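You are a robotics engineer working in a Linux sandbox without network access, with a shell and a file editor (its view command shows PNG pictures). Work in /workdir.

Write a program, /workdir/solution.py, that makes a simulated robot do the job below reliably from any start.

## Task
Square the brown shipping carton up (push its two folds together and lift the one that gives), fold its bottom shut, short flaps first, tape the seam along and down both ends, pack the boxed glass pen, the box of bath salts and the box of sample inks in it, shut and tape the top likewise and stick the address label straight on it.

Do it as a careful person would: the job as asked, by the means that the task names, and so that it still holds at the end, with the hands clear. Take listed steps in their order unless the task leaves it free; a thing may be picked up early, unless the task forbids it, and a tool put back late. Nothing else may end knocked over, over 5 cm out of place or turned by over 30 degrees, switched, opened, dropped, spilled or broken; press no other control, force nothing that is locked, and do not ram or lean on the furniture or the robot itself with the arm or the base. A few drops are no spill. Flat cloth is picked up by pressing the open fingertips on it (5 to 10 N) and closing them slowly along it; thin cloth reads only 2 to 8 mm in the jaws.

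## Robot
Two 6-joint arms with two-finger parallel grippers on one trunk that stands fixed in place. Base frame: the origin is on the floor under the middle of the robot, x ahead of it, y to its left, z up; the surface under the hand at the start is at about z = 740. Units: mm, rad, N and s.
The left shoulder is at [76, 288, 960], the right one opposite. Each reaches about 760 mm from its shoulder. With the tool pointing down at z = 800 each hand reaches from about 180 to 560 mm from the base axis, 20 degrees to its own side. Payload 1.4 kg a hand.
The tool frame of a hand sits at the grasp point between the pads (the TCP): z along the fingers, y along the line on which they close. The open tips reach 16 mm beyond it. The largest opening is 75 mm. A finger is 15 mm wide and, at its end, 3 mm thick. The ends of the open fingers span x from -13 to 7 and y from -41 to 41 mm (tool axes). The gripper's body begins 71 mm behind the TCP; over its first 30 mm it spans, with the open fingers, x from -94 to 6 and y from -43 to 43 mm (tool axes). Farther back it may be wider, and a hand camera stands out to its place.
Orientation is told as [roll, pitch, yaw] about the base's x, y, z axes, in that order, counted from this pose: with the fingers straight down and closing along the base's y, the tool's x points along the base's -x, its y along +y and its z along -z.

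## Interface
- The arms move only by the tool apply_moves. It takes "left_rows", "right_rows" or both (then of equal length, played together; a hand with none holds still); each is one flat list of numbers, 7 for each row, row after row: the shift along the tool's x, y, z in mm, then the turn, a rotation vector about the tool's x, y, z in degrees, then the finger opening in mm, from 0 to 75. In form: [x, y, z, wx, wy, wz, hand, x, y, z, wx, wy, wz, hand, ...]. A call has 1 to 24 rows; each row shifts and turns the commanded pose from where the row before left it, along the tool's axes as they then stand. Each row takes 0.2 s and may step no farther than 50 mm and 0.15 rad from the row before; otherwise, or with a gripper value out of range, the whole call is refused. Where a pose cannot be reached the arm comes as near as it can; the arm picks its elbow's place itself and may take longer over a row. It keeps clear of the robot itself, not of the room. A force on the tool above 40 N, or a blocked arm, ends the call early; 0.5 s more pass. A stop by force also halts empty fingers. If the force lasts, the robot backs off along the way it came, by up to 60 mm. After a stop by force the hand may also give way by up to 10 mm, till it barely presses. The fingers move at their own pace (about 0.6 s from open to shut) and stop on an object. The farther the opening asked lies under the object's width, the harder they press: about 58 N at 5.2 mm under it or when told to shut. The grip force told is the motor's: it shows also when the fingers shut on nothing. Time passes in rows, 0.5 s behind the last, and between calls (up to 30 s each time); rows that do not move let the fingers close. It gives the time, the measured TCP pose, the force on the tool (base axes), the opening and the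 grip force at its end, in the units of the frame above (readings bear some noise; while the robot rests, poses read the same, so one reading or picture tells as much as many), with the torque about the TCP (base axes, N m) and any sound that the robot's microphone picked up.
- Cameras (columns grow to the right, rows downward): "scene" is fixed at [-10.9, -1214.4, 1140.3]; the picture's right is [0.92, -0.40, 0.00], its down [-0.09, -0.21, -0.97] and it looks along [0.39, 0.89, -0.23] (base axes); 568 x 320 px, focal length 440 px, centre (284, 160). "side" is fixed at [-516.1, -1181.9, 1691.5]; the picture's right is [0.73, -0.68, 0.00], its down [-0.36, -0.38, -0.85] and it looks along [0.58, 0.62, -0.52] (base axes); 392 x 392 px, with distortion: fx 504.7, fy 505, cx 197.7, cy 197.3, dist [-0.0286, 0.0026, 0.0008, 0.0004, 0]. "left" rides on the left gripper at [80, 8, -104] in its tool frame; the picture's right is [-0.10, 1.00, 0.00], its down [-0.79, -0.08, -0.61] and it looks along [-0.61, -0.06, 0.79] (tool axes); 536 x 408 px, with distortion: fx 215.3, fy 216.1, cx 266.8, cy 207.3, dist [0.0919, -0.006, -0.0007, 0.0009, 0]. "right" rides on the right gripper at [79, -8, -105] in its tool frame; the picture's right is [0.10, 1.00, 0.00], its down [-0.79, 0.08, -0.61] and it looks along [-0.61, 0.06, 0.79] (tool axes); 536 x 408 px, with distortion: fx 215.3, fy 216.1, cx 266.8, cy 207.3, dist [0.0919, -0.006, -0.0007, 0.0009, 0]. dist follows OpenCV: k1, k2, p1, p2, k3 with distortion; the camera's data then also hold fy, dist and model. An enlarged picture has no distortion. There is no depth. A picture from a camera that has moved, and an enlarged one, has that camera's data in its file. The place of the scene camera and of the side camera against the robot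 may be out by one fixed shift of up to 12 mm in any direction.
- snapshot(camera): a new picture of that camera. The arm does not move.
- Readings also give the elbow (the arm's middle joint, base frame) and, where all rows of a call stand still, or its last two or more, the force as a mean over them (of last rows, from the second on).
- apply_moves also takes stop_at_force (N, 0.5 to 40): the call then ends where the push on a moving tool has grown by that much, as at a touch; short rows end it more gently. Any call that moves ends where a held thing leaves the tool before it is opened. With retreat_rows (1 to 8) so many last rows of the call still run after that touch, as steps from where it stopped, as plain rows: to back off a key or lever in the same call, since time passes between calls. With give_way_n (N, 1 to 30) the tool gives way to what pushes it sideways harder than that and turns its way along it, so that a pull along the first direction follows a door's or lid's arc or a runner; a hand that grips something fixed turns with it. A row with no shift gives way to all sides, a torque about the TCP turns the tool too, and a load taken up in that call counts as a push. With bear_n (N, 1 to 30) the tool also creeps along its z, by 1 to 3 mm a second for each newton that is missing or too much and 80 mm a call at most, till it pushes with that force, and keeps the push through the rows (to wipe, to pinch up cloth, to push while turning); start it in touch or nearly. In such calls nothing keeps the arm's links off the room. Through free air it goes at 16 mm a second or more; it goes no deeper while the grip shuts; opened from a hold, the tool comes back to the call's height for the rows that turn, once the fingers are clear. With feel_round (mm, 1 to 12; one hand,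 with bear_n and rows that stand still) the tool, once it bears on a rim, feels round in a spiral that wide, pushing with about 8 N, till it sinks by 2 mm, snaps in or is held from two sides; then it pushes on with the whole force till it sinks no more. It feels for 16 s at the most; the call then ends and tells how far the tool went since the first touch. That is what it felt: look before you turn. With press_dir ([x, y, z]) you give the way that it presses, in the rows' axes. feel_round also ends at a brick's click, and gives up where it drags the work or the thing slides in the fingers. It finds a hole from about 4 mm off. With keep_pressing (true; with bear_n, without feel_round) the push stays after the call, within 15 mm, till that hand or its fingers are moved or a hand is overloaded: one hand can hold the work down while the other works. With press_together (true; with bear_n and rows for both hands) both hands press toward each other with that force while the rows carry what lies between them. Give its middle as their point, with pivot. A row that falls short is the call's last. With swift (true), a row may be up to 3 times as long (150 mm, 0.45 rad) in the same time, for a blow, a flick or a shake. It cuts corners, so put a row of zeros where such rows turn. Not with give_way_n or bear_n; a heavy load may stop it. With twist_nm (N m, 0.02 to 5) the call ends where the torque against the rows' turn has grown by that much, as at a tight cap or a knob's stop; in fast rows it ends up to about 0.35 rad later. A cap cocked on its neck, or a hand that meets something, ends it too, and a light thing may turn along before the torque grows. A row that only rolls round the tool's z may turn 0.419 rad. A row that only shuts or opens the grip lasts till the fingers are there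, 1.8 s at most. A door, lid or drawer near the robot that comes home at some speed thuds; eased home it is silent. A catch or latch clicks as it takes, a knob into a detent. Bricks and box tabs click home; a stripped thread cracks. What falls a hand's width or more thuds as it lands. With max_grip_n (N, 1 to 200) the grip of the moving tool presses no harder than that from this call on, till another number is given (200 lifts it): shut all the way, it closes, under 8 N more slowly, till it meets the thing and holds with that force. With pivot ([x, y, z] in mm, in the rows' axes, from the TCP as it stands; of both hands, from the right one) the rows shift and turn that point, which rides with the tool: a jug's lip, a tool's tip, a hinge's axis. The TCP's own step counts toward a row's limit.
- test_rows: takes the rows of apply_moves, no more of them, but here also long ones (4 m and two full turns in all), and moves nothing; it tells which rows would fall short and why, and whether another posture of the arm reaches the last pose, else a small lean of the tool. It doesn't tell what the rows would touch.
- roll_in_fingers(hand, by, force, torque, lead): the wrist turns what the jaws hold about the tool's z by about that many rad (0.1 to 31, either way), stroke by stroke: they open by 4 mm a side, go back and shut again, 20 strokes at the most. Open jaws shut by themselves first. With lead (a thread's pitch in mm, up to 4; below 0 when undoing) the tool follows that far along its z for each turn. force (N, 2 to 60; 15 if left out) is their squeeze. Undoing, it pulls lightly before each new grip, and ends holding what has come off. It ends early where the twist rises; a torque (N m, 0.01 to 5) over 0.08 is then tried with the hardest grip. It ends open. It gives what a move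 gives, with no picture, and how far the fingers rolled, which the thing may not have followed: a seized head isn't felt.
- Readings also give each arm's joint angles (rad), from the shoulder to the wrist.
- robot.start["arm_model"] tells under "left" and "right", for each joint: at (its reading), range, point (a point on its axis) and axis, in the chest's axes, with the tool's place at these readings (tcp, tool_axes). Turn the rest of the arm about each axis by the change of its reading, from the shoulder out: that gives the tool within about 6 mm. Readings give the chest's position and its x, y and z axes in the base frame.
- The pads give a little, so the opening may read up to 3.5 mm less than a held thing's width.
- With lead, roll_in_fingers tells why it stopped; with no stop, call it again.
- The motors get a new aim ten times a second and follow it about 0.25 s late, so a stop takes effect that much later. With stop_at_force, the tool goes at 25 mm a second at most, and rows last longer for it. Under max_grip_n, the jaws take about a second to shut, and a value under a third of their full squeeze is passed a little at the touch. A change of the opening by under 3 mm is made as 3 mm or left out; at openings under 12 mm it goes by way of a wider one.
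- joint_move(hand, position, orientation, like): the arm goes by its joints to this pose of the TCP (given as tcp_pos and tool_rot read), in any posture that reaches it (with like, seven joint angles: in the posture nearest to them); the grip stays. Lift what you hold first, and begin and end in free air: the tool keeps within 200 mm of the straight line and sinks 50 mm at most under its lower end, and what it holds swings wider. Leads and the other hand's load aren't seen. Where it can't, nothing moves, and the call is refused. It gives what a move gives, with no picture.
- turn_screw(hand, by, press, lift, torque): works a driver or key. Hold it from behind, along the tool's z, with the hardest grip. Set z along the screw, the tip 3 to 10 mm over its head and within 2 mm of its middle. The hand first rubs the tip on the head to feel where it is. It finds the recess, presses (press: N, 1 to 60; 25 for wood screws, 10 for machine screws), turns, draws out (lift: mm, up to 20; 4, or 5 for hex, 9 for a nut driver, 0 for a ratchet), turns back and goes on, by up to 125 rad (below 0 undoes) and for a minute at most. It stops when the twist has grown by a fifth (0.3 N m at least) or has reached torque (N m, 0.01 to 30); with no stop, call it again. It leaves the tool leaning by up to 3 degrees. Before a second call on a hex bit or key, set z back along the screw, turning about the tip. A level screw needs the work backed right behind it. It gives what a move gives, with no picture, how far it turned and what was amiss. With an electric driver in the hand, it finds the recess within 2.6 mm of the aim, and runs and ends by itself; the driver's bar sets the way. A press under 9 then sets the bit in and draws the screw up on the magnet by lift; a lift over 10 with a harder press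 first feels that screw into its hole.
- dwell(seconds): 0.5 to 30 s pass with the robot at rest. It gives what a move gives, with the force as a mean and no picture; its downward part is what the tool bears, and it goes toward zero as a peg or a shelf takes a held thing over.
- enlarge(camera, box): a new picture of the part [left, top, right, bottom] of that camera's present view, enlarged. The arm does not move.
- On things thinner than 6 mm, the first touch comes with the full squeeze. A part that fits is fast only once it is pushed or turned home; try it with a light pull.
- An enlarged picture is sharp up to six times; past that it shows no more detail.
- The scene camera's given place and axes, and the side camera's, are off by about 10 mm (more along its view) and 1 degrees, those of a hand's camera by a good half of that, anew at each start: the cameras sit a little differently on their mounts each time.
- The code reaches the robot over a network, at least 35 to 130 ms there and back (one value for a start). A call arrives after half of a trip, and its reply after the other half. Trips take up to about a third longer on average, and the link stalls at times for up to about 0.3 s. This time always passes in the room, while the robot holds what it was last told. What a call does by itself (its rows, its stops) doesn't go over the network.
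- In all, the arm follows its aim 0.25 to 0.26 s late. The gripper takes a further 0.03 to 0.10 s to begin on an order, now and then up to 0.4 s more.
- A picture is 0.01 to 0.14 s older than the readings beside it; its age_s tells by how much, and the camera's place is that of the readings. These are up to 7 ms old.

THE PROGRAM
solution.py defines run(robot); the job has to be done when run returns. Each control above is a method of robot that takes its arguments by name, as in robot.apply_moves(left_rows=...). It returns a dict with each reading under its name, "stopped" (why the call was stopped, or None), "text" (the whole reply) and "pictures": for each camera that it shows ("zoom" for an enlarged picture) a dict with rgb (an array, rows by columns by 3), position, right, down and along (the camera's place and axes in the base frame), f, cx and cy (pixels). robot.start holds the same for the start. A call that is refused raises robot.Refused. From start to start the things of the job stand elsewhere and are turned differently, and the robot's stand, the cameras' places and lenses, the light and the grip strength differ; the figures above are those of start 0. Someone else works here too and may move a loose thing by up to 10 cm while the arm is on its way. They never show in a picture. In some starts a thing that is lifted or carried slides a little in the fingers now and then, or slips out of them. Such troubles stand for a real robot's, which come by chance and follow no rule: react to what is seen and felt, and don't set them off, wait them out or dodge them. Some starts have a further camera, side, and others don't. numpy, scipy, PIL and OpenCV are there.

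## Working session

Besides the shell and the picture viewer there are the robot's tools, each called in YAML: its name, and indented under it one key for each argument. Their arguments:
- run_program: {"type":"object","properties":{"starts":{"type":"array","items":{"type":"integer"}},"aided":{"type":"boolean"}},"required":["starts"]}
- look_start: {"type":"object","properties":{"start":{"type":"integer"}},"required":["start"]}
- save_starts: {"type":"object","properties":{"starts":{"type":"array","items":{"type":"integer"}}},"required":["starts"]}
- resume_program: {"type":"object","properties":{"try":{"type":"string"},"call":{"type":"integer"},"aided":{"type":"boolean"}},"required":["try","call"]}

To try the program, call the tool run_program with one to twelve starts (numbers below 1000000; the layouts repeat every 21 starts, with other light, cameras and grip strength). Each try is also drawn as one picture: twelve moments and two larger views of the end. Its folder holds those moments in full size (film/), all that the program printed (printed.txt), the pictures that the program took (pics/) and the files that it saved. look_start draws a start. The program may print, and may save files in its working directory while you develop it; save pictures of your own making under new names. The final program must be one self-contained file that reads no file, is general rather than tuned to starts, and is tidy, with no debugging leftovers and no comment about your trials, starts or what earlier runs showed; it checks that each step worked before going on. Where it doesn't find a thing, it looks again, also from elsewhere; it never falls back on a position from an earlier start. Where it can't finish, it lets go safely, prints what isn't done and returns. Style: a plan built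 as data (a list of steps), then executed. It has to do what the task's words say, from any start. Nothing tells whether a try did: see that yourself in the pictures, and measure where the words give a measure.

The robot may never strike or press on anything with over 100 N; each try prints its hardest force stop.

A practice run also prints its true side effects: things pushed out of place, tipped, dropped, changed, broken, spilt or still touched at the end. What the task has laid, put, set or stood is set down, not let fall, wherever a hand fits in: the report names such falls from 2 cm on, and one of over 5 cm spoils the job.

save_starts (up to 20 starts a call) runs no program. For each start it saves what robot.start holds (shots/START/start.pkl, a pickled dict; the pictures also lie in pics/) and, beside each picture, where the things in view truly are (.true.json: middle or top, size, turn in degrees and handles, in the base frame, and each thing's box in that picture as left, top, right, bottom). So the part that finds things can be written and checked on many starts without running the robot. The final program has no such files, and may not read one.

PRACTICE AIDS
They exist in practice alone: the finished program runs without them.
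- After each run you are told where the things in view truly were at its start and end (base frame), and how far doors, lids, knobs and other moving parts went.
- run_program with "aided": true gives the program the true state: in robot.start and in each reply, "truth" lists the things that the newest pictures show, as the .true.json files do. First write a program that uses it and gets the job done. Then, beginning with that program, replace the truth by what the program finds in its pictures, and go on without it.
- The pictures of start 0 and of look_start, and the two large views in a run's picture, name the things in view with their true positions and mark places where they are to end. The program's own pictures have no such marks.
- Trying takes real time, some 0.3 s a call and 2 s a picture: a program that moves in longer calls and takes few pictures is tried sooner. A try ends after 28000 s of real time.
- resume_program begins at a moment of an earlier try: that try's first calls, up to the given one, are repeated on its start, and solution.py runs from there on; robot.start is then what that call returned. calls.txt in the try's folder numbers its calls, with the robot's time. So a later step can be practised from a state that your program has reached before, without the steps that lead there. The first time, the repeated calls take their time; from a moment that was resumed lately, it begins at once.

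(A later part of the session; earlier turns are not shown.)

```bash
cd /workdir && cat src/rig.py
```

```text
# ----------------------------------------------------------------------------------------------------------------------
# Moving and looking
# ----------------------------------------------------------------------------------------------------------------------

TRUNK = [Box(pose(), [-200, -420, 740], [164, 420, 885]), Box(pose(), [-120, -55, 800], [0, 55, 1800])]
PARKED = {"left": np.array([0.12, -0.3, 1.95, 1.15, 1.57, 0]), "right": np.array([-0.4, -0.2, 1.9, 1.2, 1.57, 0])}
JOINT_WEIGHTS = np.array([1.0, 1, 0.8, 0.5, 0.4, 0.25])
Way = namedtuple("Way", "poses qs picks cost")


def joint_line(a, b, step=0.04):
    return np.linspace(a, b, 2 + int(np.abs(b - a).max() / step))[1:]


def between(ours, theirs):
    """For rows of two sets of balls, how near they come to each other."""
    (a, a_radii), (b, b_radii) = ours, theirs
    squares = (a ** 2).sum(-1)[:, :, None] + (b ** 2).sum(-1)[:, None] - 2 * a @ b.transpose(0, 2, 1)
    return (np.sqrt(np.maximum(squares, 0)) - a_radii[:, None] - b_radii).min(axis=(1, 2))


class Rig:
    """Both arms, their cameras and the things that they must keep clear of."""

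    def __init__(self, robot):
        self.robot = robot
        self.left, self.right = self.arms = [Arm(name, robot.start) for name in HANDS]
        self.obstacles, self.heard = {}, ""
        self.squeeze = 0.0                                        # mm by which plans may cut into their safety margins
        self.random = np.random.default_rng(0)

    def other(self, arm):
        return self.right if arm is self.left else self.left

    def besides(self, *names):
        """The boxes of all obstacles but these."""
        return [box for name, boxes in self.obstacles.items() if name not in names for box in boxes]

    @contextmanager
    def without(self, *names):
        """For planning, lets these obstacles be gone for a while."""
        obstacles, self.obstacles = self.obstacles, {name: boxes for name, boxes in self.obstacles.items() if name not in names}
        try:
            yield
        finally:
            self.obstacles = obstacles

    def call(self, name, **arguments):
        try:
            reply = getattr(self.robot, name)(**arguments)
        except self.robot.Refused as refusal:
            raise Trouble(f"the robot refused {name}: {refusal}") from refusal
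        self.heard += " ".join(re.findall(r"heard:.*", reply["text"]))
        if "left_tcp_pos" in reply:
            for arm in self.arms:
                arm.read(reply)
        return reply

    def look(self, arm, at=None, span=None):
        """A picture of the hand's camera, or one enlarged to so many mm around a point."""
        if at is None:
            picture = Picture(self.call("snapshot", camera=arm.name)["pictures"][arm.name])
        else:
            seen = apply(inv(arm.tool @ arm.camera), at)
            (u, v), half = arm.lens.project(seen)[0], np.clip(arm.lens.focal[0] * span / 2 / seen[2], 34, 200)
            u, v = np.clip(u, 1.3 * half, arm.lens.width - 1.3 * half), np.clip(v, half, arm.lens.height - half)
            box = [int(k) for k in (u - 1.3 * half, v - half, u + 1.3 * half, v + half)]
            picture = Picture(self.call("enlarge", camera=arm.name, box=box)["pictures"]["zoom"])
        return self.placed(arm, picture)

    def watch(self, arm, points, distances, elevations=(35, 80), bearings=(-180, 180)):
        """A picture of these points, from a free posture that shows them well.

        Distances, elevations and bearings are the ranges in which the camera may be, from the points' middle."""
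        middle, other = np.mean(points, axis=0), self.other(arm)
        far, up, about, roll, above = self.random.uniform(*np.transpose([distances, elevations, bearings, (-180, 180), (5, 28)]), (3000, 5)).T
        eyes = middle + far[:, None] * (spun(Z, np.radians(about)) @ spun(Y, -np.radians(up)))[..., 0]
        tools = arm.aimed(eyes, middle, roll, above)
        qs, slack = arm.chain.inverse(tools)
        qs, cameras = qs[slack > 0.05], tools[slack > 0.05] @ arm.camera
        seen = (points - cameras[:, None, :3, 3]) @ cameras[:, :3, :3]
        lens = arm.lens
        lens.hidden = arm.own_mask(lens)
        shown = lens.clear(lens.project(seen.reshape(-1, 3))).reshape(seen.shape[:2]) & (seen[..., 2] > 15)
        centres, radii = other.balls(other.goal)
        balls = (centres - cameras[:, None, :3, 3]) @ cameras[:, :3, :3]
        shown &= ((balls ** 2).sum(axis=2)[:, None] - np.maximum(unit(seen) @ balls.swapaxes(1, 2), 0) ** 2 > radii ** 2).all(axis=2)
        costs = np.linalg.norm((qs - arm.goal) * JOINT_WEIGHTS, axis=1) - 10 * shown.mean(axis=1) + far[slack > 0.05] / 300
        qs = qs[np.argsort(costs)[:150]]
        for q in qs[self.clearance(arm, qs) > 25][:3] if len(qs) else ():
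            try:
                self.travel(arm, q)
                return self.look(arm)
            except Trouble:
                continue
        return self.look(arm)

    def placed(self, arm, picture):
        picture.arm, picture.bent, picture.tool = arm, arm.bent, arm.tool
        picture.frame, other = picture.tool @ arm.camera, self.other(arm)
        ours, theirs = (np.column_stack([centres[0], radii]) for centres, radii in (arm.balls(arm.q), other.balls(other.q)))
        picture.cover(arm.own_mask(picture), np.vstack([ours[:9], theirs]))
        grey = picture.find_grey()
        picture.grey = arm.grey = arm.grey if grey is None else grey
        return picture

    def play(self, paths, pushes=None, **options):
        """Moves arms through rows of joint angles, together. Tells whether they went all the way."""
        count, pushes = max(len(path) for path in paths.values()), pushes or {}
        rows, states = {arm: [] for arm in paths}, {arm: [] for arm in paths}
        for k in range(count):
            aims = {}
            for arm, path in paths.items():
                q = path[min(k, len(path) - 1)]
                arm.way = np.where(np.abs(q - arm.goal) > 1e-3, np.sign(q - arm.goal), arm.way)
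                if arm in pushes:
                    arm.push = pushes[arm][min(k, len(pushes[arm]) - 1)]
                arm.goal, aims[arm] = q, arm.aim(q)
            parts = 1 + int(max(max(np.divide(gap(arm.sent, aims[arm]), (49, 8.4))) for arm in paths))
            for arm in paths:
                start = arm.sent
                for part in range(parts):
                    aim = blend(start, aims[arm], (part + 1) / parts)
                    step, arm.sent = inv(arm.sent) @ aim, aim
                    rows[arm].append([*step[:3, 3], *np.degrees(logm(step[:3, :3])), arm.grip])
                    states[arm].append((arm.sent, arm.goal, arm.push))
        for done in range(0, len(next(iter(rows.values()))), 24):
            batch = {arm.name + "_rows": np.ravel(rows[arm][done:done + 24]).tolist() for arm in paths}
            reply = self.call("apply_moves", **batch, **options)
            short = dict(re.findall(r"(left|right) hand out of reach\D*(\d+)", reply["text"]))
            if reply["stopped"] or short:
                for arm in paths:
                    if reply["stopped"] or arm.name in short:
                        arm.resume()
                    else:
                        arm.sent, arm.goal, arm.push = states[arm][done + min(map(int, short.values())) - 1]
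            if any(arm.has_lost_load() for arm in paths):
                raise Trouble("a hand has lost what it held")
            if reply["stopped"] or short:
                return False
        return True

    def align(self, arm):
        """In free air, makes sure that the robot's commanded pose is the one that the arm's model holds."""
        arm.relax()
        arm.goal = arm.q
        arm.sent = arm.aim(arm.goal)
        angles = Rotation.from_matrix(arm.sent[:3, :3] @ DOWN.T).as_euler("xyz")
        self.call("joint_move", hand=arm.name, position=arm.sent[:3, 3].tolist(), orientation=angles.tolist(),
                  like=np.insert(arm.angles, 2, 0).tolist())

    def settle(self, *arms, within=2.0, at=TIP, rounds=3):
        """Corrects the aims until the tools have come to where they are wanted. Tells whether nothing is in their way."""
        def miss(arm):
            return max(np.linalg.norm(apply(arm.tool, at) - apply(arm.target, at)), gap(arm.tool, arm.target)[1] / 0.7)

        for _ in range(rounds):
            before = {arm: (miss(arm), arm.lead) for arm in arms if miss(arm) > within}
            if not before:
                break
            for arm in before:
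                error = arm.goal - arm.q
                error[np.abs(error) < 1e-3] = 0
                arm.lead = np.clip(arm.lead + 0.9 * error, -0.35, 0.35)
                arm.way = np.where(error != 0, np.sign(error), arm.way)
            self.play({arm: [arm.goal] for arm in before})
            if any(miss(arm) > max(5, 0.7 * was) for arm, (was, _) in before.items()):
                for arm, (_, lead) in before.items():
                    arm.lead = lead
                return False
        return True

    def fingers(self, openings, **options):
        """Opens or shuts fingers, and waits till they are at rest."""
        for arm, opening in openings.items():
            arm.grip = float(opening)
        for _ in range(3):
            before = {arm: arm.width for arm in openings}
            self.play({arm: [arm.goal] * 3 for arm in openings}, **options)
            if all(min(abs(arm.width - arm.grip), 4 * abs(arm.width - before[arm])) < 3 for arm in openings):
                break

    def straight(self, goals, thrusts=None, step=25.0, degrees=6.0, rows=1, at=TIP, **options):
        """Moves tools together along straight lines, each to a pose or through a list of poses.

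        Thrusts are the forces with which the point "at" of a tool shall push when it gets to these poses."""
        point = {arm: pose(at[arm] if isinstance(at, dict) else at) for arm in goals}
        keys = {arm: np.array([arm.target, *np.reshape(poses, (-1, 4, 4))]) @ point[arm] for arm, poses in goals.items()}
        count = len(next(iter(keys.values()))) - 1
        marks = [k + (part + 1) / parts for k in range(count)
                 for parts in [max(rows, *(len(line(poses[k:k + 2], step, degrees)) for poses in keys.values()))]
                 for part in range(parts)]
        paths, pushes = {}, {}
        for arm, poses in keys.items():
            legs = [int(np.ceil(mark)) - 1 for mark in marks]
            paths[arm] = arm.follow([blend(poses[k], poses[k + 1], mark - k) for k, mark in zip(legs, marks)] @ inv(point[arm]))
            if paths[arm] is None:
                raise Trouble(f"the {arm.name} arm cannot follow its way")
            forces = np.vstack([arm.thrust, np.broadcast_to((thrusts or {}).get(arm, np.zeros(3)), (count, 3))])
            pushes[arm] = [arm.bend_for(q, forces[k] + (mark - k) * (forces[k + 1] - forces[k]), point[arm][:3, 3])
                           for q, k, mark in zip(paths[arm], legs, marks)]
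            arm.thrust = forces[-1]
        if not self.play(paths, pushes, **options):
            raise Trouble("a move has been stopped short")

    def clearance(self, arm, qs, ignore=(), grip=None, other=None, touched=(), thrust=None):
        """For rows of joint angles, how near the arm and its load come to anything.

        The other arm counts where it stands, or at the given angles; ignore names obstacles, "table" or "arm".
        The touched boxes count as well, but not for the fingertips, which push with the given thrust."""
        centres, radii = arm.balls(qs, grip)
        room = np.full(len(centres), 200.0)
        if "table" not in ignore:
            room = np.minimum(room, (centres[..., 2] - radii - TABLE).min(axis=1))
        for box in TRUNK:
            room = np.minimum(room, (box.distance(centres[:, 4:]) - radii[4:]).min(axis=1))
        if room.min() < 30:
            hand, sizes = arm.commanded_balls(qs, grip)
            room = np.minimum(room, (TRUNK[0].distance(hand[:, len(arm.link_of):]) - sizes[len(arm.link_of):]).min(axis=1) - 3)
        shoulder = np.linalg.norm(centres[:, 15:, None] - centres[:, None, :4], axis=-1) - radii[15:, None] - radii[:4]
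        room = np.minimum(room, shoulder.min(axis=(1, 2)) - 10)
        for box in self.besides(*ignore):
            room = np.minimum(room, (box.distance(centres) - radii).min(axis=1))
        for box in touched:
            apart = box.distance(centres[:, :-8]) - radii[:-8]
            room = np.minimum(room, (apart + np.where(radii[:-8] < 8.5, 8, 0)).min(axis=1))
        if "arm" not in ignore:
            partner = self.other(arm)
            room = np.minimum(room, between((centres, radii), partner.balls(partner.goal if other is None else other)) - 8)
            theirs = partner.commanded_balls(partner.goal + partner.push if other is None else other)
            for aims in [qs] if thrust is None else [qs, qs + arm.bend_for(qs, thrust)]:
                room = np.minimum(room, between(arm.commanded_balls(aims, grip), theirs))
        return room

    def plan(self, arm, layers, costs=0.0, links=None, touched=None, others=None, room=5.0, **scene):
        """Finds the best row of poses, one out of each layer, or None.

        Links tell which choice may follow which; else any that differs little may. For each layer, touched gives
        boxes that only the fingertips may come near, and others the other arm's angles."""
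        layers = np.asarray(layers)
        qs, slack = (a.reshape(layers.shape[:2] + a.shape[1:]) for a in arm.chain.inverse(layers))
        price = np.where(slack > 0, costs + 60 * np.maximum(0.3 - slack, 0) ** 2, np.inf)
        alive, totals, parents = [], None, []
        for k in range(len(layers)):
            here = np.flatnonzero(np.isfinite(price[k]))
            if k and len(here):
                steps = np.abs(qs[k, here, None] - qs[k - 1, alive[-1]])
                allowed = steps.max(axis=2) < 0.9
                if links is not None:
                    allowed &= links[np.ix_(here, alive[-1])]
                ways = np.where(allowed, totals + 6 * (steps ** 2).sum(axis=2), np.inf)
                here, ways = here[allowed.any(axis=1)], ways[allowed.any(axis=1)]
            if not len(here):
                return None
            free = self.clearance(arm, qs[k, here], other=None if others is None else others[k],
                                  touched=touched[k] if touched else (), **scene)
            good = free >= room - self.squeeze
            if not good.any():
                return None
            totals = price[k, here[good]] + 0.01 * np.maximum(25 - free[good], 0) ** 2
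            if k:
                totals += ways[good].min(axis=1)
                parents.append(ways[good].argmin(axis=1))
            alive.append(here[good])
        picks = [np.argmin(totals)]
        for parent in parents[::-1]:
            picks.insert(0, parent[picks[0]])
        picks = [options[pick] for options, pick in zip(alive, picks)]
        rows = np.arange(len(layers))
        return Way(layers[rows, picks], qs[rows, picks], picks, totals.min())

    def choose(self, arm, ways, costs=0.0, **options):
        """The best of several rows of poses, or None."""
        return self.plan(arm, np.swapaxes(ways, 0, 1), np.divide(costs, len(ways[0])), np.eye(len(ways), dtype=bool), **options)

    def plan_both(self, wishes):
        """Ways for both arms that keep clear of each other, or None. The wishes are the arguments of plan."""
        best = None
        for leader, follower in (self.arms, self.arms[::-1]):
            one = self.plan(leader, **{**wishes[leader], "ignore": (*wishes[leader].get("ignore", ()), "arm")})
            if one is None:
                return None
            with leader.supposing(grip=wishes[leader]["grip"]):
                two = self.plan(follower, **wishes[follower], others=one.qs)
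            if two is not None and (best is None or one.cost + two.cost < sum(way.cost for way in best.values())):
                best = {leader: one, follower: two}
        return best

    def route(self, arm, goal, ignore=(), margin=22.0):
        """A way through free air from where the arm stands to these joint angles, or None."""
        start = arm.goal
        ends = np.array([start, goal])
        near_ends = np.minimum(self.clearance(arm, ends, ignore) - 2, margin)
        weight = JOINT_WEIGHTS

        def free(a, b):
            qs = joint_line(a, b)
            away = np.abs((qs[:, None] - ends) * weight).sum(axis=2)
            return (self.clearance(arm, qs, ignore) >= np.minimum(margin, (near_ends + 40 * away).min(axis=1))).all()

        def grow(tree, towards, reach):
            nodes, parents = tree
            k = np.argmin((((np.array(nodes) - towards) * weight) ** 2).sum(axis=1))
            distance = np.linalg.norm((towards - nodes[k]) * weight)
            new = nodes[k] + (towards - nodes[k]) * min(1, reach / max(distance, 1e-9))
            if not free(nodes[k], new):
                return None
            nodes.append(new)
            parents.append(k)
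            return new

        def branch(tree):
            k, nodes = len(tree[0]) - 1, []
            while k >= 0:
                nodes.append(tree[0][k])
                k = tree[1][k]
            return nodes

        way = [start, goal] if free(start, goal) else None
        trees = [([start], [-1]), ([goal], [-1])]
        for n in range(1500):
            if way:
                break
            towards = start + (goal - start) * self.random.random() + self.random.normal(0, 0.25 + n / 1200, 6) / np.sqrt(weight)
            new = grow(trees[n % 2], np.clip(towards, arm.chain.low, arm.chain.high), self.random.uniform(0.08, 0.5))
            if new is not None and grow(trees[1 - n % 2], new, 9) is not None:
                way = branch(trees[0])[::-1] + branch(trees[1])[1:]
        if not way:
            return None
        if len(way) > 2:
            way = [start] + [q for a, b in zip(way, way[1:]) for q in joint_line(a, b, 0.2)]
            for _ in range(40):
                i, j = np.sort(self.random.integers(0, len(way), 2))
                if j > i + 1 and free(way[i], way[j]):
                    way = way[:i + 1] + list(joint_line(way[i], way[j], 0.2)) + way[j + 1:]
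        return np.array([q for a, b in zip(way, way[1:]) for q in joint_line(a, b, 0.02)])

    def travel(self, arm, goal, ignore=(), pace=1.0):
        """Takes the arm through free air to a pose or to joint angles."""
        if np.ndim(goal) == 2:
            (goal,), (slack,) = arm.chain.inverse(goal)
            if slack < -0.03:
                raise Trouble(f"a pose is out of the {arm.name} arm's reach")
        for _ in range(3):
            way = self.route(arm, goal, ignore)
            if way is None:
                break
            tools = arm.chain.motions(np.vstack([arm.goal, way]))[:, 5] @ arm.chain.tool
            lengths = [max(np.divide(gap(a, b), (38, 6.8))) for a, b in zip(tools, tools[1:])]
            lengths = np.maximum(lengths, np.abs(np.diff(np.vstack([arm.goal, way]), axis=0)).max(axis=1) / 0.16) / pace
            marks = np.r_[0, np.cumsum(lengths)]
            stops = np.linspace(0, marks[-1], 2 + int(marks[-1]))[1:]
            rows = np.column_stack([np.interp(stops, marks, column) for column in np.vstack([arm.goal, way]).T])
            arm.relax()
            if self.play({arm: rows}):
                return
            self.withdraw(arm)
        raise Trouble(f"the {arm.name} arm finds no free way")

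    def park(self, arm):
        """Takes an arm out of the way."""
        if np.abs(arm.goal - PARKED[arm.name]).max() > 0.1:
            self.travel(arm, PARKED[arm.name])

    def gather(self, goals):
        """Takes the arms to their joint angles, first the one that the other leaves more room for."""
        def room(arm):
            return between(arm.balls(joint_line(arm.goal, goals[arm])), self.other(arm).balls(self.other(arm).goal)).min()
        order = sorted(goals, key=room, reverse=True)
        if len(order) > 1 and room(order[0]) < 35:
            self.park(order[1])
        for arm in order:
            self.travel(arm, goals[arm])

    def withdraw(self, arm):
        """Ends all pushing, and backs the hand off from what it may touch."""
        arm.goal = arm.q
        arm.relax()
        self.play({arm: [arm.goal] * 2})
        if self.clearance(arm, arm.goal)[0] < 20:
            back = -arm.target[:3, 2]
            ways = [line([arm.target, shifted(arm.target, 45 * unit(way))], 15) for way in (back, back + Z, Z, back + 0.3 * Z + arm.side * Y)]
            ways = [qs for qs in map(arm.follow, ways) if qs is not None]
            if ways:
                self.play({arm: max(ways, key=lambda qs: self.clearance(arm, qs).sum())})
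```

```bash
cd /workdir && cat src/carton.py && cat dev/aid.py && cat build.sh && ls exp | tail -20 && ls runs | tail -12
```

```text
# ----------------------------------------------------------------------------------------------------------------------
# The carton
# ----------------------------------------------------------------------------------------------------------------------

LENGTH, WIDTH, HEIGHT, FLAP, BOARD = 230.0, 150.0, 111.0, 76.0, 3.5
WALLS = ("front", "right", "back", "left")
SHORT_WALLS, LONG_WALLS = ("left", "right"), ("front", "back")
TOP, SIDE, BOTTOM = 1, 0, -1


class Carton:
    """The carton's frame lies in its middle, x toward its right wall and z toward its top.

    The corner angle is 0 when it is flat and 90 when it is square; a flap's angle is 0 in line with its wall
    and 90 when it is shut."""

    def __init__(self, frame, corner=90.0, flaps=None):
        self.frame, self.corner = frame, corner
        self.flaps = dict(flaps or {(wall, end): 0.0 for wall in WALLS for end in (TOP, BOTTOM)})

    def copy(self, frame=None, corner=None):
        return Carton(self.frame if frame is None else frame, self.corner if corner is None else corner, self.flaps)

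    @property
    def up(self):
        """What is uppermost: its top, a side or its bottom."""
        return int(round(self.frame[2, 2]))

    @property
    def site(self):
        """Where its middle is, and how far its length is turned from the robot's right."""
        return np.array([*self.frame[:2, 3], wrap(heading(self.frame[:, 0]) + 90)])

    def at(self, site, up=None):
        """The same carton at another site, or with another part uppermost."""
        up = self.up if up is None else up
        return self.copy(flat(*site) @ pose(r=axes(up * Z if up else X, -Y))).rested()

    def folded(self, walls, end, angle):
        """The same carton with the flaps of these walls at an angle."""
        return Carton(self.frame, self.corner, {**self.flaps, **{(wall, end): angle for wall in walls}})

    def wall(self, name):
        """The frame in the middle of a wall's board, with y pointing out of the carton and z toward its top."""
        across = rot(Z, -self.corner)[:, 0]
        middle, turned = {"front": (-across * WIDTH / 2, 0), "right": (X * LENGTH / 2, -self.corner),
                          "back": (across * WIDTH / 2, 180), "left": (-X * LENGTH / 2, 180 - self.corner)}[name]
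        return self.frame @ pose(middle, rot(Z, turned)) @ pose(Y * BOARD / 2)

    def flap(self, name, end, angle=None):
        """The frame in the middle of a flap's crease, with y on its outer side and z toward its free edge."""
        angle = self.flaps[name, end] if angle is None else angle
        height = HEIGHT / 2 - (BOARD if name in SHORT_WALLS else 0)
        return self.wall(name) @ pose(Z * end * height, np.diag([end, 1.0, end]) @ rot(X, angle))

    def short_wall(self, side):
        """The short wall on the robot's left (1) or right (-1)."""
        return max(SHORT_WALLS, key=lambda name: side * self.wall(name)[1, 3])

    def long_wall(self, side):
        """The long wall that is farther from the robot (1) or nearer (-1)."""
        return max(LONG_WALLS, key=lambda name: side * self.wall(name)[0, 3])

    def panels(self):
        """A box for each wall and flap."""
        boxes = {}
        for name in WALLS:
            half = np.array([WIDTH, BOARD, HEIGHT - 2 * BOARD] if name in SHORT_WALLS else [LENGTH, BOARD, HEIGHT]) / 2
            boxes[name] = Box(self.wall(name), -half, half)
            for end in (TOP, BOTTOM):
                boxes[name, end] = Box(self.flap(name, end), [3 - half[0], -BOARD / 2, 0], [half[0] - 3, BOARD / 2, FLAP])
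        return boxes

    def boxes(self):
        return list(self.panels().values())

    def corners(self):
        return np.vstack([box.corners() for box in self.boxes()])

    def rested(self):
        """The same carton, lowered or raised on to the table."""
        return self.copy(shifted(self.frame, Z * (TABLE - self.corners()[:, 2].min())))


def lying_carton(bed, corner):
    """The carton on its front wall, whose middle is at a frame on the table, with its x along the frame's."""
    across = WIDTH / 2 * rot(Y, -corner)[:, 0]
    return Carton(bed @ pose(across + BOARD * Z, axes(Y, X)), corner)


def bed_of(carton):
    """The frame on the table under the middle of the lying carton's front wall."""
    return flat(*apply(carton.frame, rot(Z, -carton.corner)[:, 0] * -WIDTH / 2)[:2], carton.site[2] - 90)


def seam_of(carton):
    """The frame in the middle of the standing carton's upper face, with x along the seam to the robot's right."""
    return flat(*carton.site[:2], carton.site[2] - 90, carton.frame[2, 3] + (HEIGHT + BOARD) / 2)
# ---- development: logging, checkpoints, truth as a safety net ----
RESUME=None; STOP_AFTER=None; AID=True; JOB=None; PEEK=True
TK={'pen':'pen','bath salts':'bath_salts','inks':'sample_inks','tape gun':'red_tape_gun','label':'address_label'}
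def carton_of(t):
    if 'c' in t: return flat(*t['c']['centre'][:2],t['c']['yaw'])
    w=t.get('c_back_wall') or t['c_right_wall']; yaw=heading(-np.array(w['axis']))-90
    T=flat(*w['pivot'][:2],yaw); return T@pose([-265 if 'c_back_wall' in t else -115,0,0])
def aided(): return bool(TAP.truth) and not globals().get('DRY') and hasattr(JOB,'G')
def tframe(th,like=None):
    t=TAP.truth.get(TK[th.name])
    if t is None: return None
    f=JOB.G@pose(t['centre'],rot(Z,t['yaw']+90*(th.name=='label')))
    if like is not None and th.name!='tape gun' and f[:3,0]@like[:3,0]<0: f=nudged(f,[0,0,180])
    return f
def brief(c): return f"{c.site.round(1).tolist()} up{c.frame[2,2]:.2f} c{c.corner:.1f} "+' '.join(str([int(round(c.flaps[w,e])) for w in WALLS]).replace(' ','') for e in (-1,1))
def _note(self,tag,*more):
    if globals().get('DRY'): return
    rig=JOB.rig; t=TAP.truth.get('address_label')
    log('  .',tag,*[np.round(np.array(m,float),1).tolist() for m in more],*[f"{a.name[0]}{apply(a.tool,TIP)-apply(a.target,TIP)}" for a in rig.arms],'|',brief(truth_carton(G=JOB.G)) if aided() else '',
        *([t['centre'],t['yaw'],t['tilt'],t['foot_top_z']] if t and isinstance(self,Labelling) else []))
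    if PEEK and tag in ('arrived','label taken','laid','pinned','dabbed','lowered'):
        for a in rig.arms: rig.look(a)
for _c in (Handling,Taping,Packing,Labelling,Job): _c.note=_note
def record(kind,**d):
    os.makedirs('cases',exist_ok=True); dump(dict(kind=kind,G=getattr(JOB,'G',None),truth=TAP.truth,others={k:v for k,v in JOB.rig.obstacles.items()},table=JOB.sight.table,**d),f'cases/{TAP.n:04d}_{kind}.pkl')
def wrap_method(cls,name):
    def deco(f):
        real=getattr(cls,name); setattr(cls,name,lambda self,*a,**k: f(real,self,*a,**k))
    return deco
@wrap_method(Sight,'measure')
def _(real,self,guesses,flaps=()):
    n=len(LOOKS); t0=time.process_time()
    if aided() and AID:
        pictures=[self.rig.watch(arm,guesses[0].corners(),(290,400),(40,75)) for arm in self.rig.arms]
        c=self.carton_in(pictures,guesses)
        if c: c.flaps.update({flap:flap_angle(pictures,c,flap) for flap in flaps})
    else:
        try: c=real(self,guesses,flaps)
        except Trouble: c=None
    t=truth_carton(G=JOB.G) if aided() else None
    record('carton',looks=LOOKS[n:],guesses=guesses,flaps=flaps,found=c,true=t)
    log('  seen',c and brief(c),f'cpu{time.process_time()-t0:.0f}')
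    if t is not None:
        ok=c is not None and c.up==t.up and np.abs(c.site-t.site).max()<8 and abs(c.corner-t.corner)<4 and max(abs(c.flaps[k]-t.flaps[k]) for k in t.flaps)<8
        log('  true',brief(t),'' if ok else 'BAD')
        if not ok and AID: c=t.at(t.site) if abs(t.frame[2,2]-t.up)<.02 else t
    if c is None: raise Trouble('the carton is not found')
    return c
def _against_truth(self,thing,what):
    f=tframe(thing,thing.frame) if aided() else None
    if f is None: return log('  '+what,thing.name,thing.frame[:2,3],round(heading(thing.frame[:,0])))
    d=inv(f)@thing.frame; bad=np.linalg.norm(d[:2,3])>9 or abs(heading(d[:,0]))>6
    log('  '+what,thing.name,thing.frame[:2,3],round(heading(thing.frame[:,0])),'err',d[:3,3],round(heading(d[:,0]),1),'tilt',TAP.truth[TK[thing.name]]['tilt'],'BAD'*int(bad))
    if bad and AID and TAP.truth[TK[thing.name]]['n']==TAP.n: self.place(thing,thing.lying(*f[:2,3],heading(f[:,0])))
@wrap_method(Sight,'search')
def _(real,self,thing,pictures=()):
    n=len(LOOKS); before=thing.frame
    try: real(self,thing,pictures)
    except Trouble:
        log('  search FAILED',thing.name)
        if not (aided() and AID): raise
        f=tframe(thing); self.place(thing,thing.lying(*f[:2,3],heading(f[:,0])))
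    record('search',looks=[p.n for p in pictures]+LOOKS[n:],name=thing.name,before=before,found=thing.frame); _against_truth(self,thing,'search')
@wrap_method(Sight,'relook')
def _(real,self,arm,thing):
    n=len(LOOKS); before=thing.frame; r=real(self,arm,thing)
    record('relook',looks=LOOKS[n:n+1],name=thing.name,before=before,found=thing.frame); _against_truth(self,thing,f'relook {int(r)}'); return r
@wrap_method(Sight,'grasp_of')
def _(real,self,arm,thing):
    n=len(LOOKS); g=real(self,arm,thing); old=thing.grasp if thing.seen_grasp is None else thing.seen_grasp; record('grasp',looks=LOOKS[n:],name=thing.name,before=old,found=g)
    t=TAP.truth.get(TK[thing.name]) if aided() else None; d=None if g is None else inv(g)@old
    log('  grasp0' if thing.seen_grasp is None else '  grasp',thing.name,*(['unseen'] if g is None else [d[:3,3],np.degrees(logm(d[:3,:3]))]),'w',arm.width,*(['true-old',apply(JOB.G,t['centre'])-(arm.tool@inv(thing.grasp))[:3,3],t['tilt']] if t else []))
    return g
@wrap_method(Sight,'taped')
def _(real,self,carton):
    n=len(LOOKS); r=real(self,carton); record('taped',looks=LOOKS[n:],carton=carton,found=r); log('  taped',r); return r or (aided() and AID)
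@wrap_method(Sight,'inside')
def _(real,self,arm,thing,carton):
    n=len(LOOKS); r=real(self,arm,thing,carton); record('inside',looks=LOOKS[n:],carton=carton,name=thing.name,before=thing.frame,found=r)
    f=tframe(thing) if aided() else None
    if f is None: log('  inside',thing.name,r); return r
    d=inv(floor_of(truth_carton(G=JOB.G)))@f; log('  inside',thing.name,r,d[:3,3],round(wrap(heading(d[:,0]),180)),TAP.truth[TK[thing.name]]['tilt'])
    return (np.abs(d[:2,3]).max()<75 and d[2,3]<100) if AID else r
@wrap_method(Job,'survey')
def _(real,self):
    self.G=self.calibration.carton@inv(carton_of(TAP.truth)) if TAP.truth else np.eye(4)
    log('  calib',self.calibration.place,*[a.errors[:11] for a in self.rig.arms]); real(self)
    log('  table',self.sight.table[:2,3],round(heading(self.sight.table[:,0]),1),'board',self.rig.obstacles['room'][0].frame[:2,3])
@wrap_method(Job,'choose_sites')
def _(real,self):
    real(self); log('  sites',{k:v.tolist() for k,v in self.sites.items()},self.slants,{k:v.tolist() for k,v in self.stands.items()})
@wrap_method(Job,'labelled')
def _(real,self):
    r=real(self)
    if self.label_laid: log('  labelled',r,TAP.truth.get('address_label'))
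    return r
_print0=print
def print(*a,**k):
    if 'file' not in k and 'TAP' in globals(): log('PRINT',*a)
    _print0(*a,**k)
_work0=work
def work(job,step):
    k=(PLAN+TIDYING).index(step); log('STEP',k,step.name); t0=time.process_time(); ok=_work0(job,step)
    log('  end',ok,f'cpu{time.process_time()-t0:.0f}'); job.next=k+1
    if k>=2: job.calibration.views=[]
    if ok and k>=2 and not globals().get('DRY'): checkpoint(job,f's{k+1}')
    if (not ok and STOP_ON_FAIL) or k==STOP_AFTER: raise StopIteration
    return ok
STOP_ON_FAIL=True
_run0=run; _Job0=Job.__init__
def run(robot):
    global JOB
    job=begin(robot,RESUME)
    for steps in (PLAN,TIDYING): steps[:]=[s._replace(do=getattr(Job,s.do.__name__),done=getattr(Job,s.done.__name__)) for s in steps]
    def init(self,robot):
        global JOB
        JOB=self
        if job: self.slants={}; self.stands={}; vars(self).update(vars(job)); vars(self.carrying).setdefault('lost',[])
        else: _Job0(self,robot)
    Job.__init__=init
    if job:
        _w=globals()['work']; globals()['work']=lambda j,s: (PLAN+TIDYING).index(s)<job.next or _w(j,s)
    try: _run0(TAP)
    except StopIteration: print('stopped after step',JOB.next-1)
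    except Exception: print(traceback.format_exc()[-900:])
#!/bin/bash
# build.sh [extra files...]: sources + harness + extras -> solution.py ; no extras = final program
cd /workdir
python3 - "$@" <<'P'
import sys,re
parts=[open('src/'+f).read().strip('\n') for f in open('src/ORDER').read().split()]
if len(sys.argv)>1: parts+=[open(f).read().strip('\n') for f in ['dev/harness.py']+sys.argv[1:]]
s='\n\n\n'.join(parts)+'\n'
if len(sys.argv)==1: s=re.sub(r'\n *self\.note\(.*','',s)
compile(s,'solution.py','exec'); open('solution.py','w').write(s)
P
e31.py
e31d.py
e32.py
e33.py
e34.py
e35.py
e36.py
e4.py
e5.py
e6.py
e7.py
e8.py
e9.py
goods.py
h.py
man.py
probe.py
sq.py
stop2.py
tape.py
059_start0
059_start12
059_start9
060_start0
060_start3
060_start4
060_start5
061_start0
062_start0
062_start3
062_start4
062_start5
```

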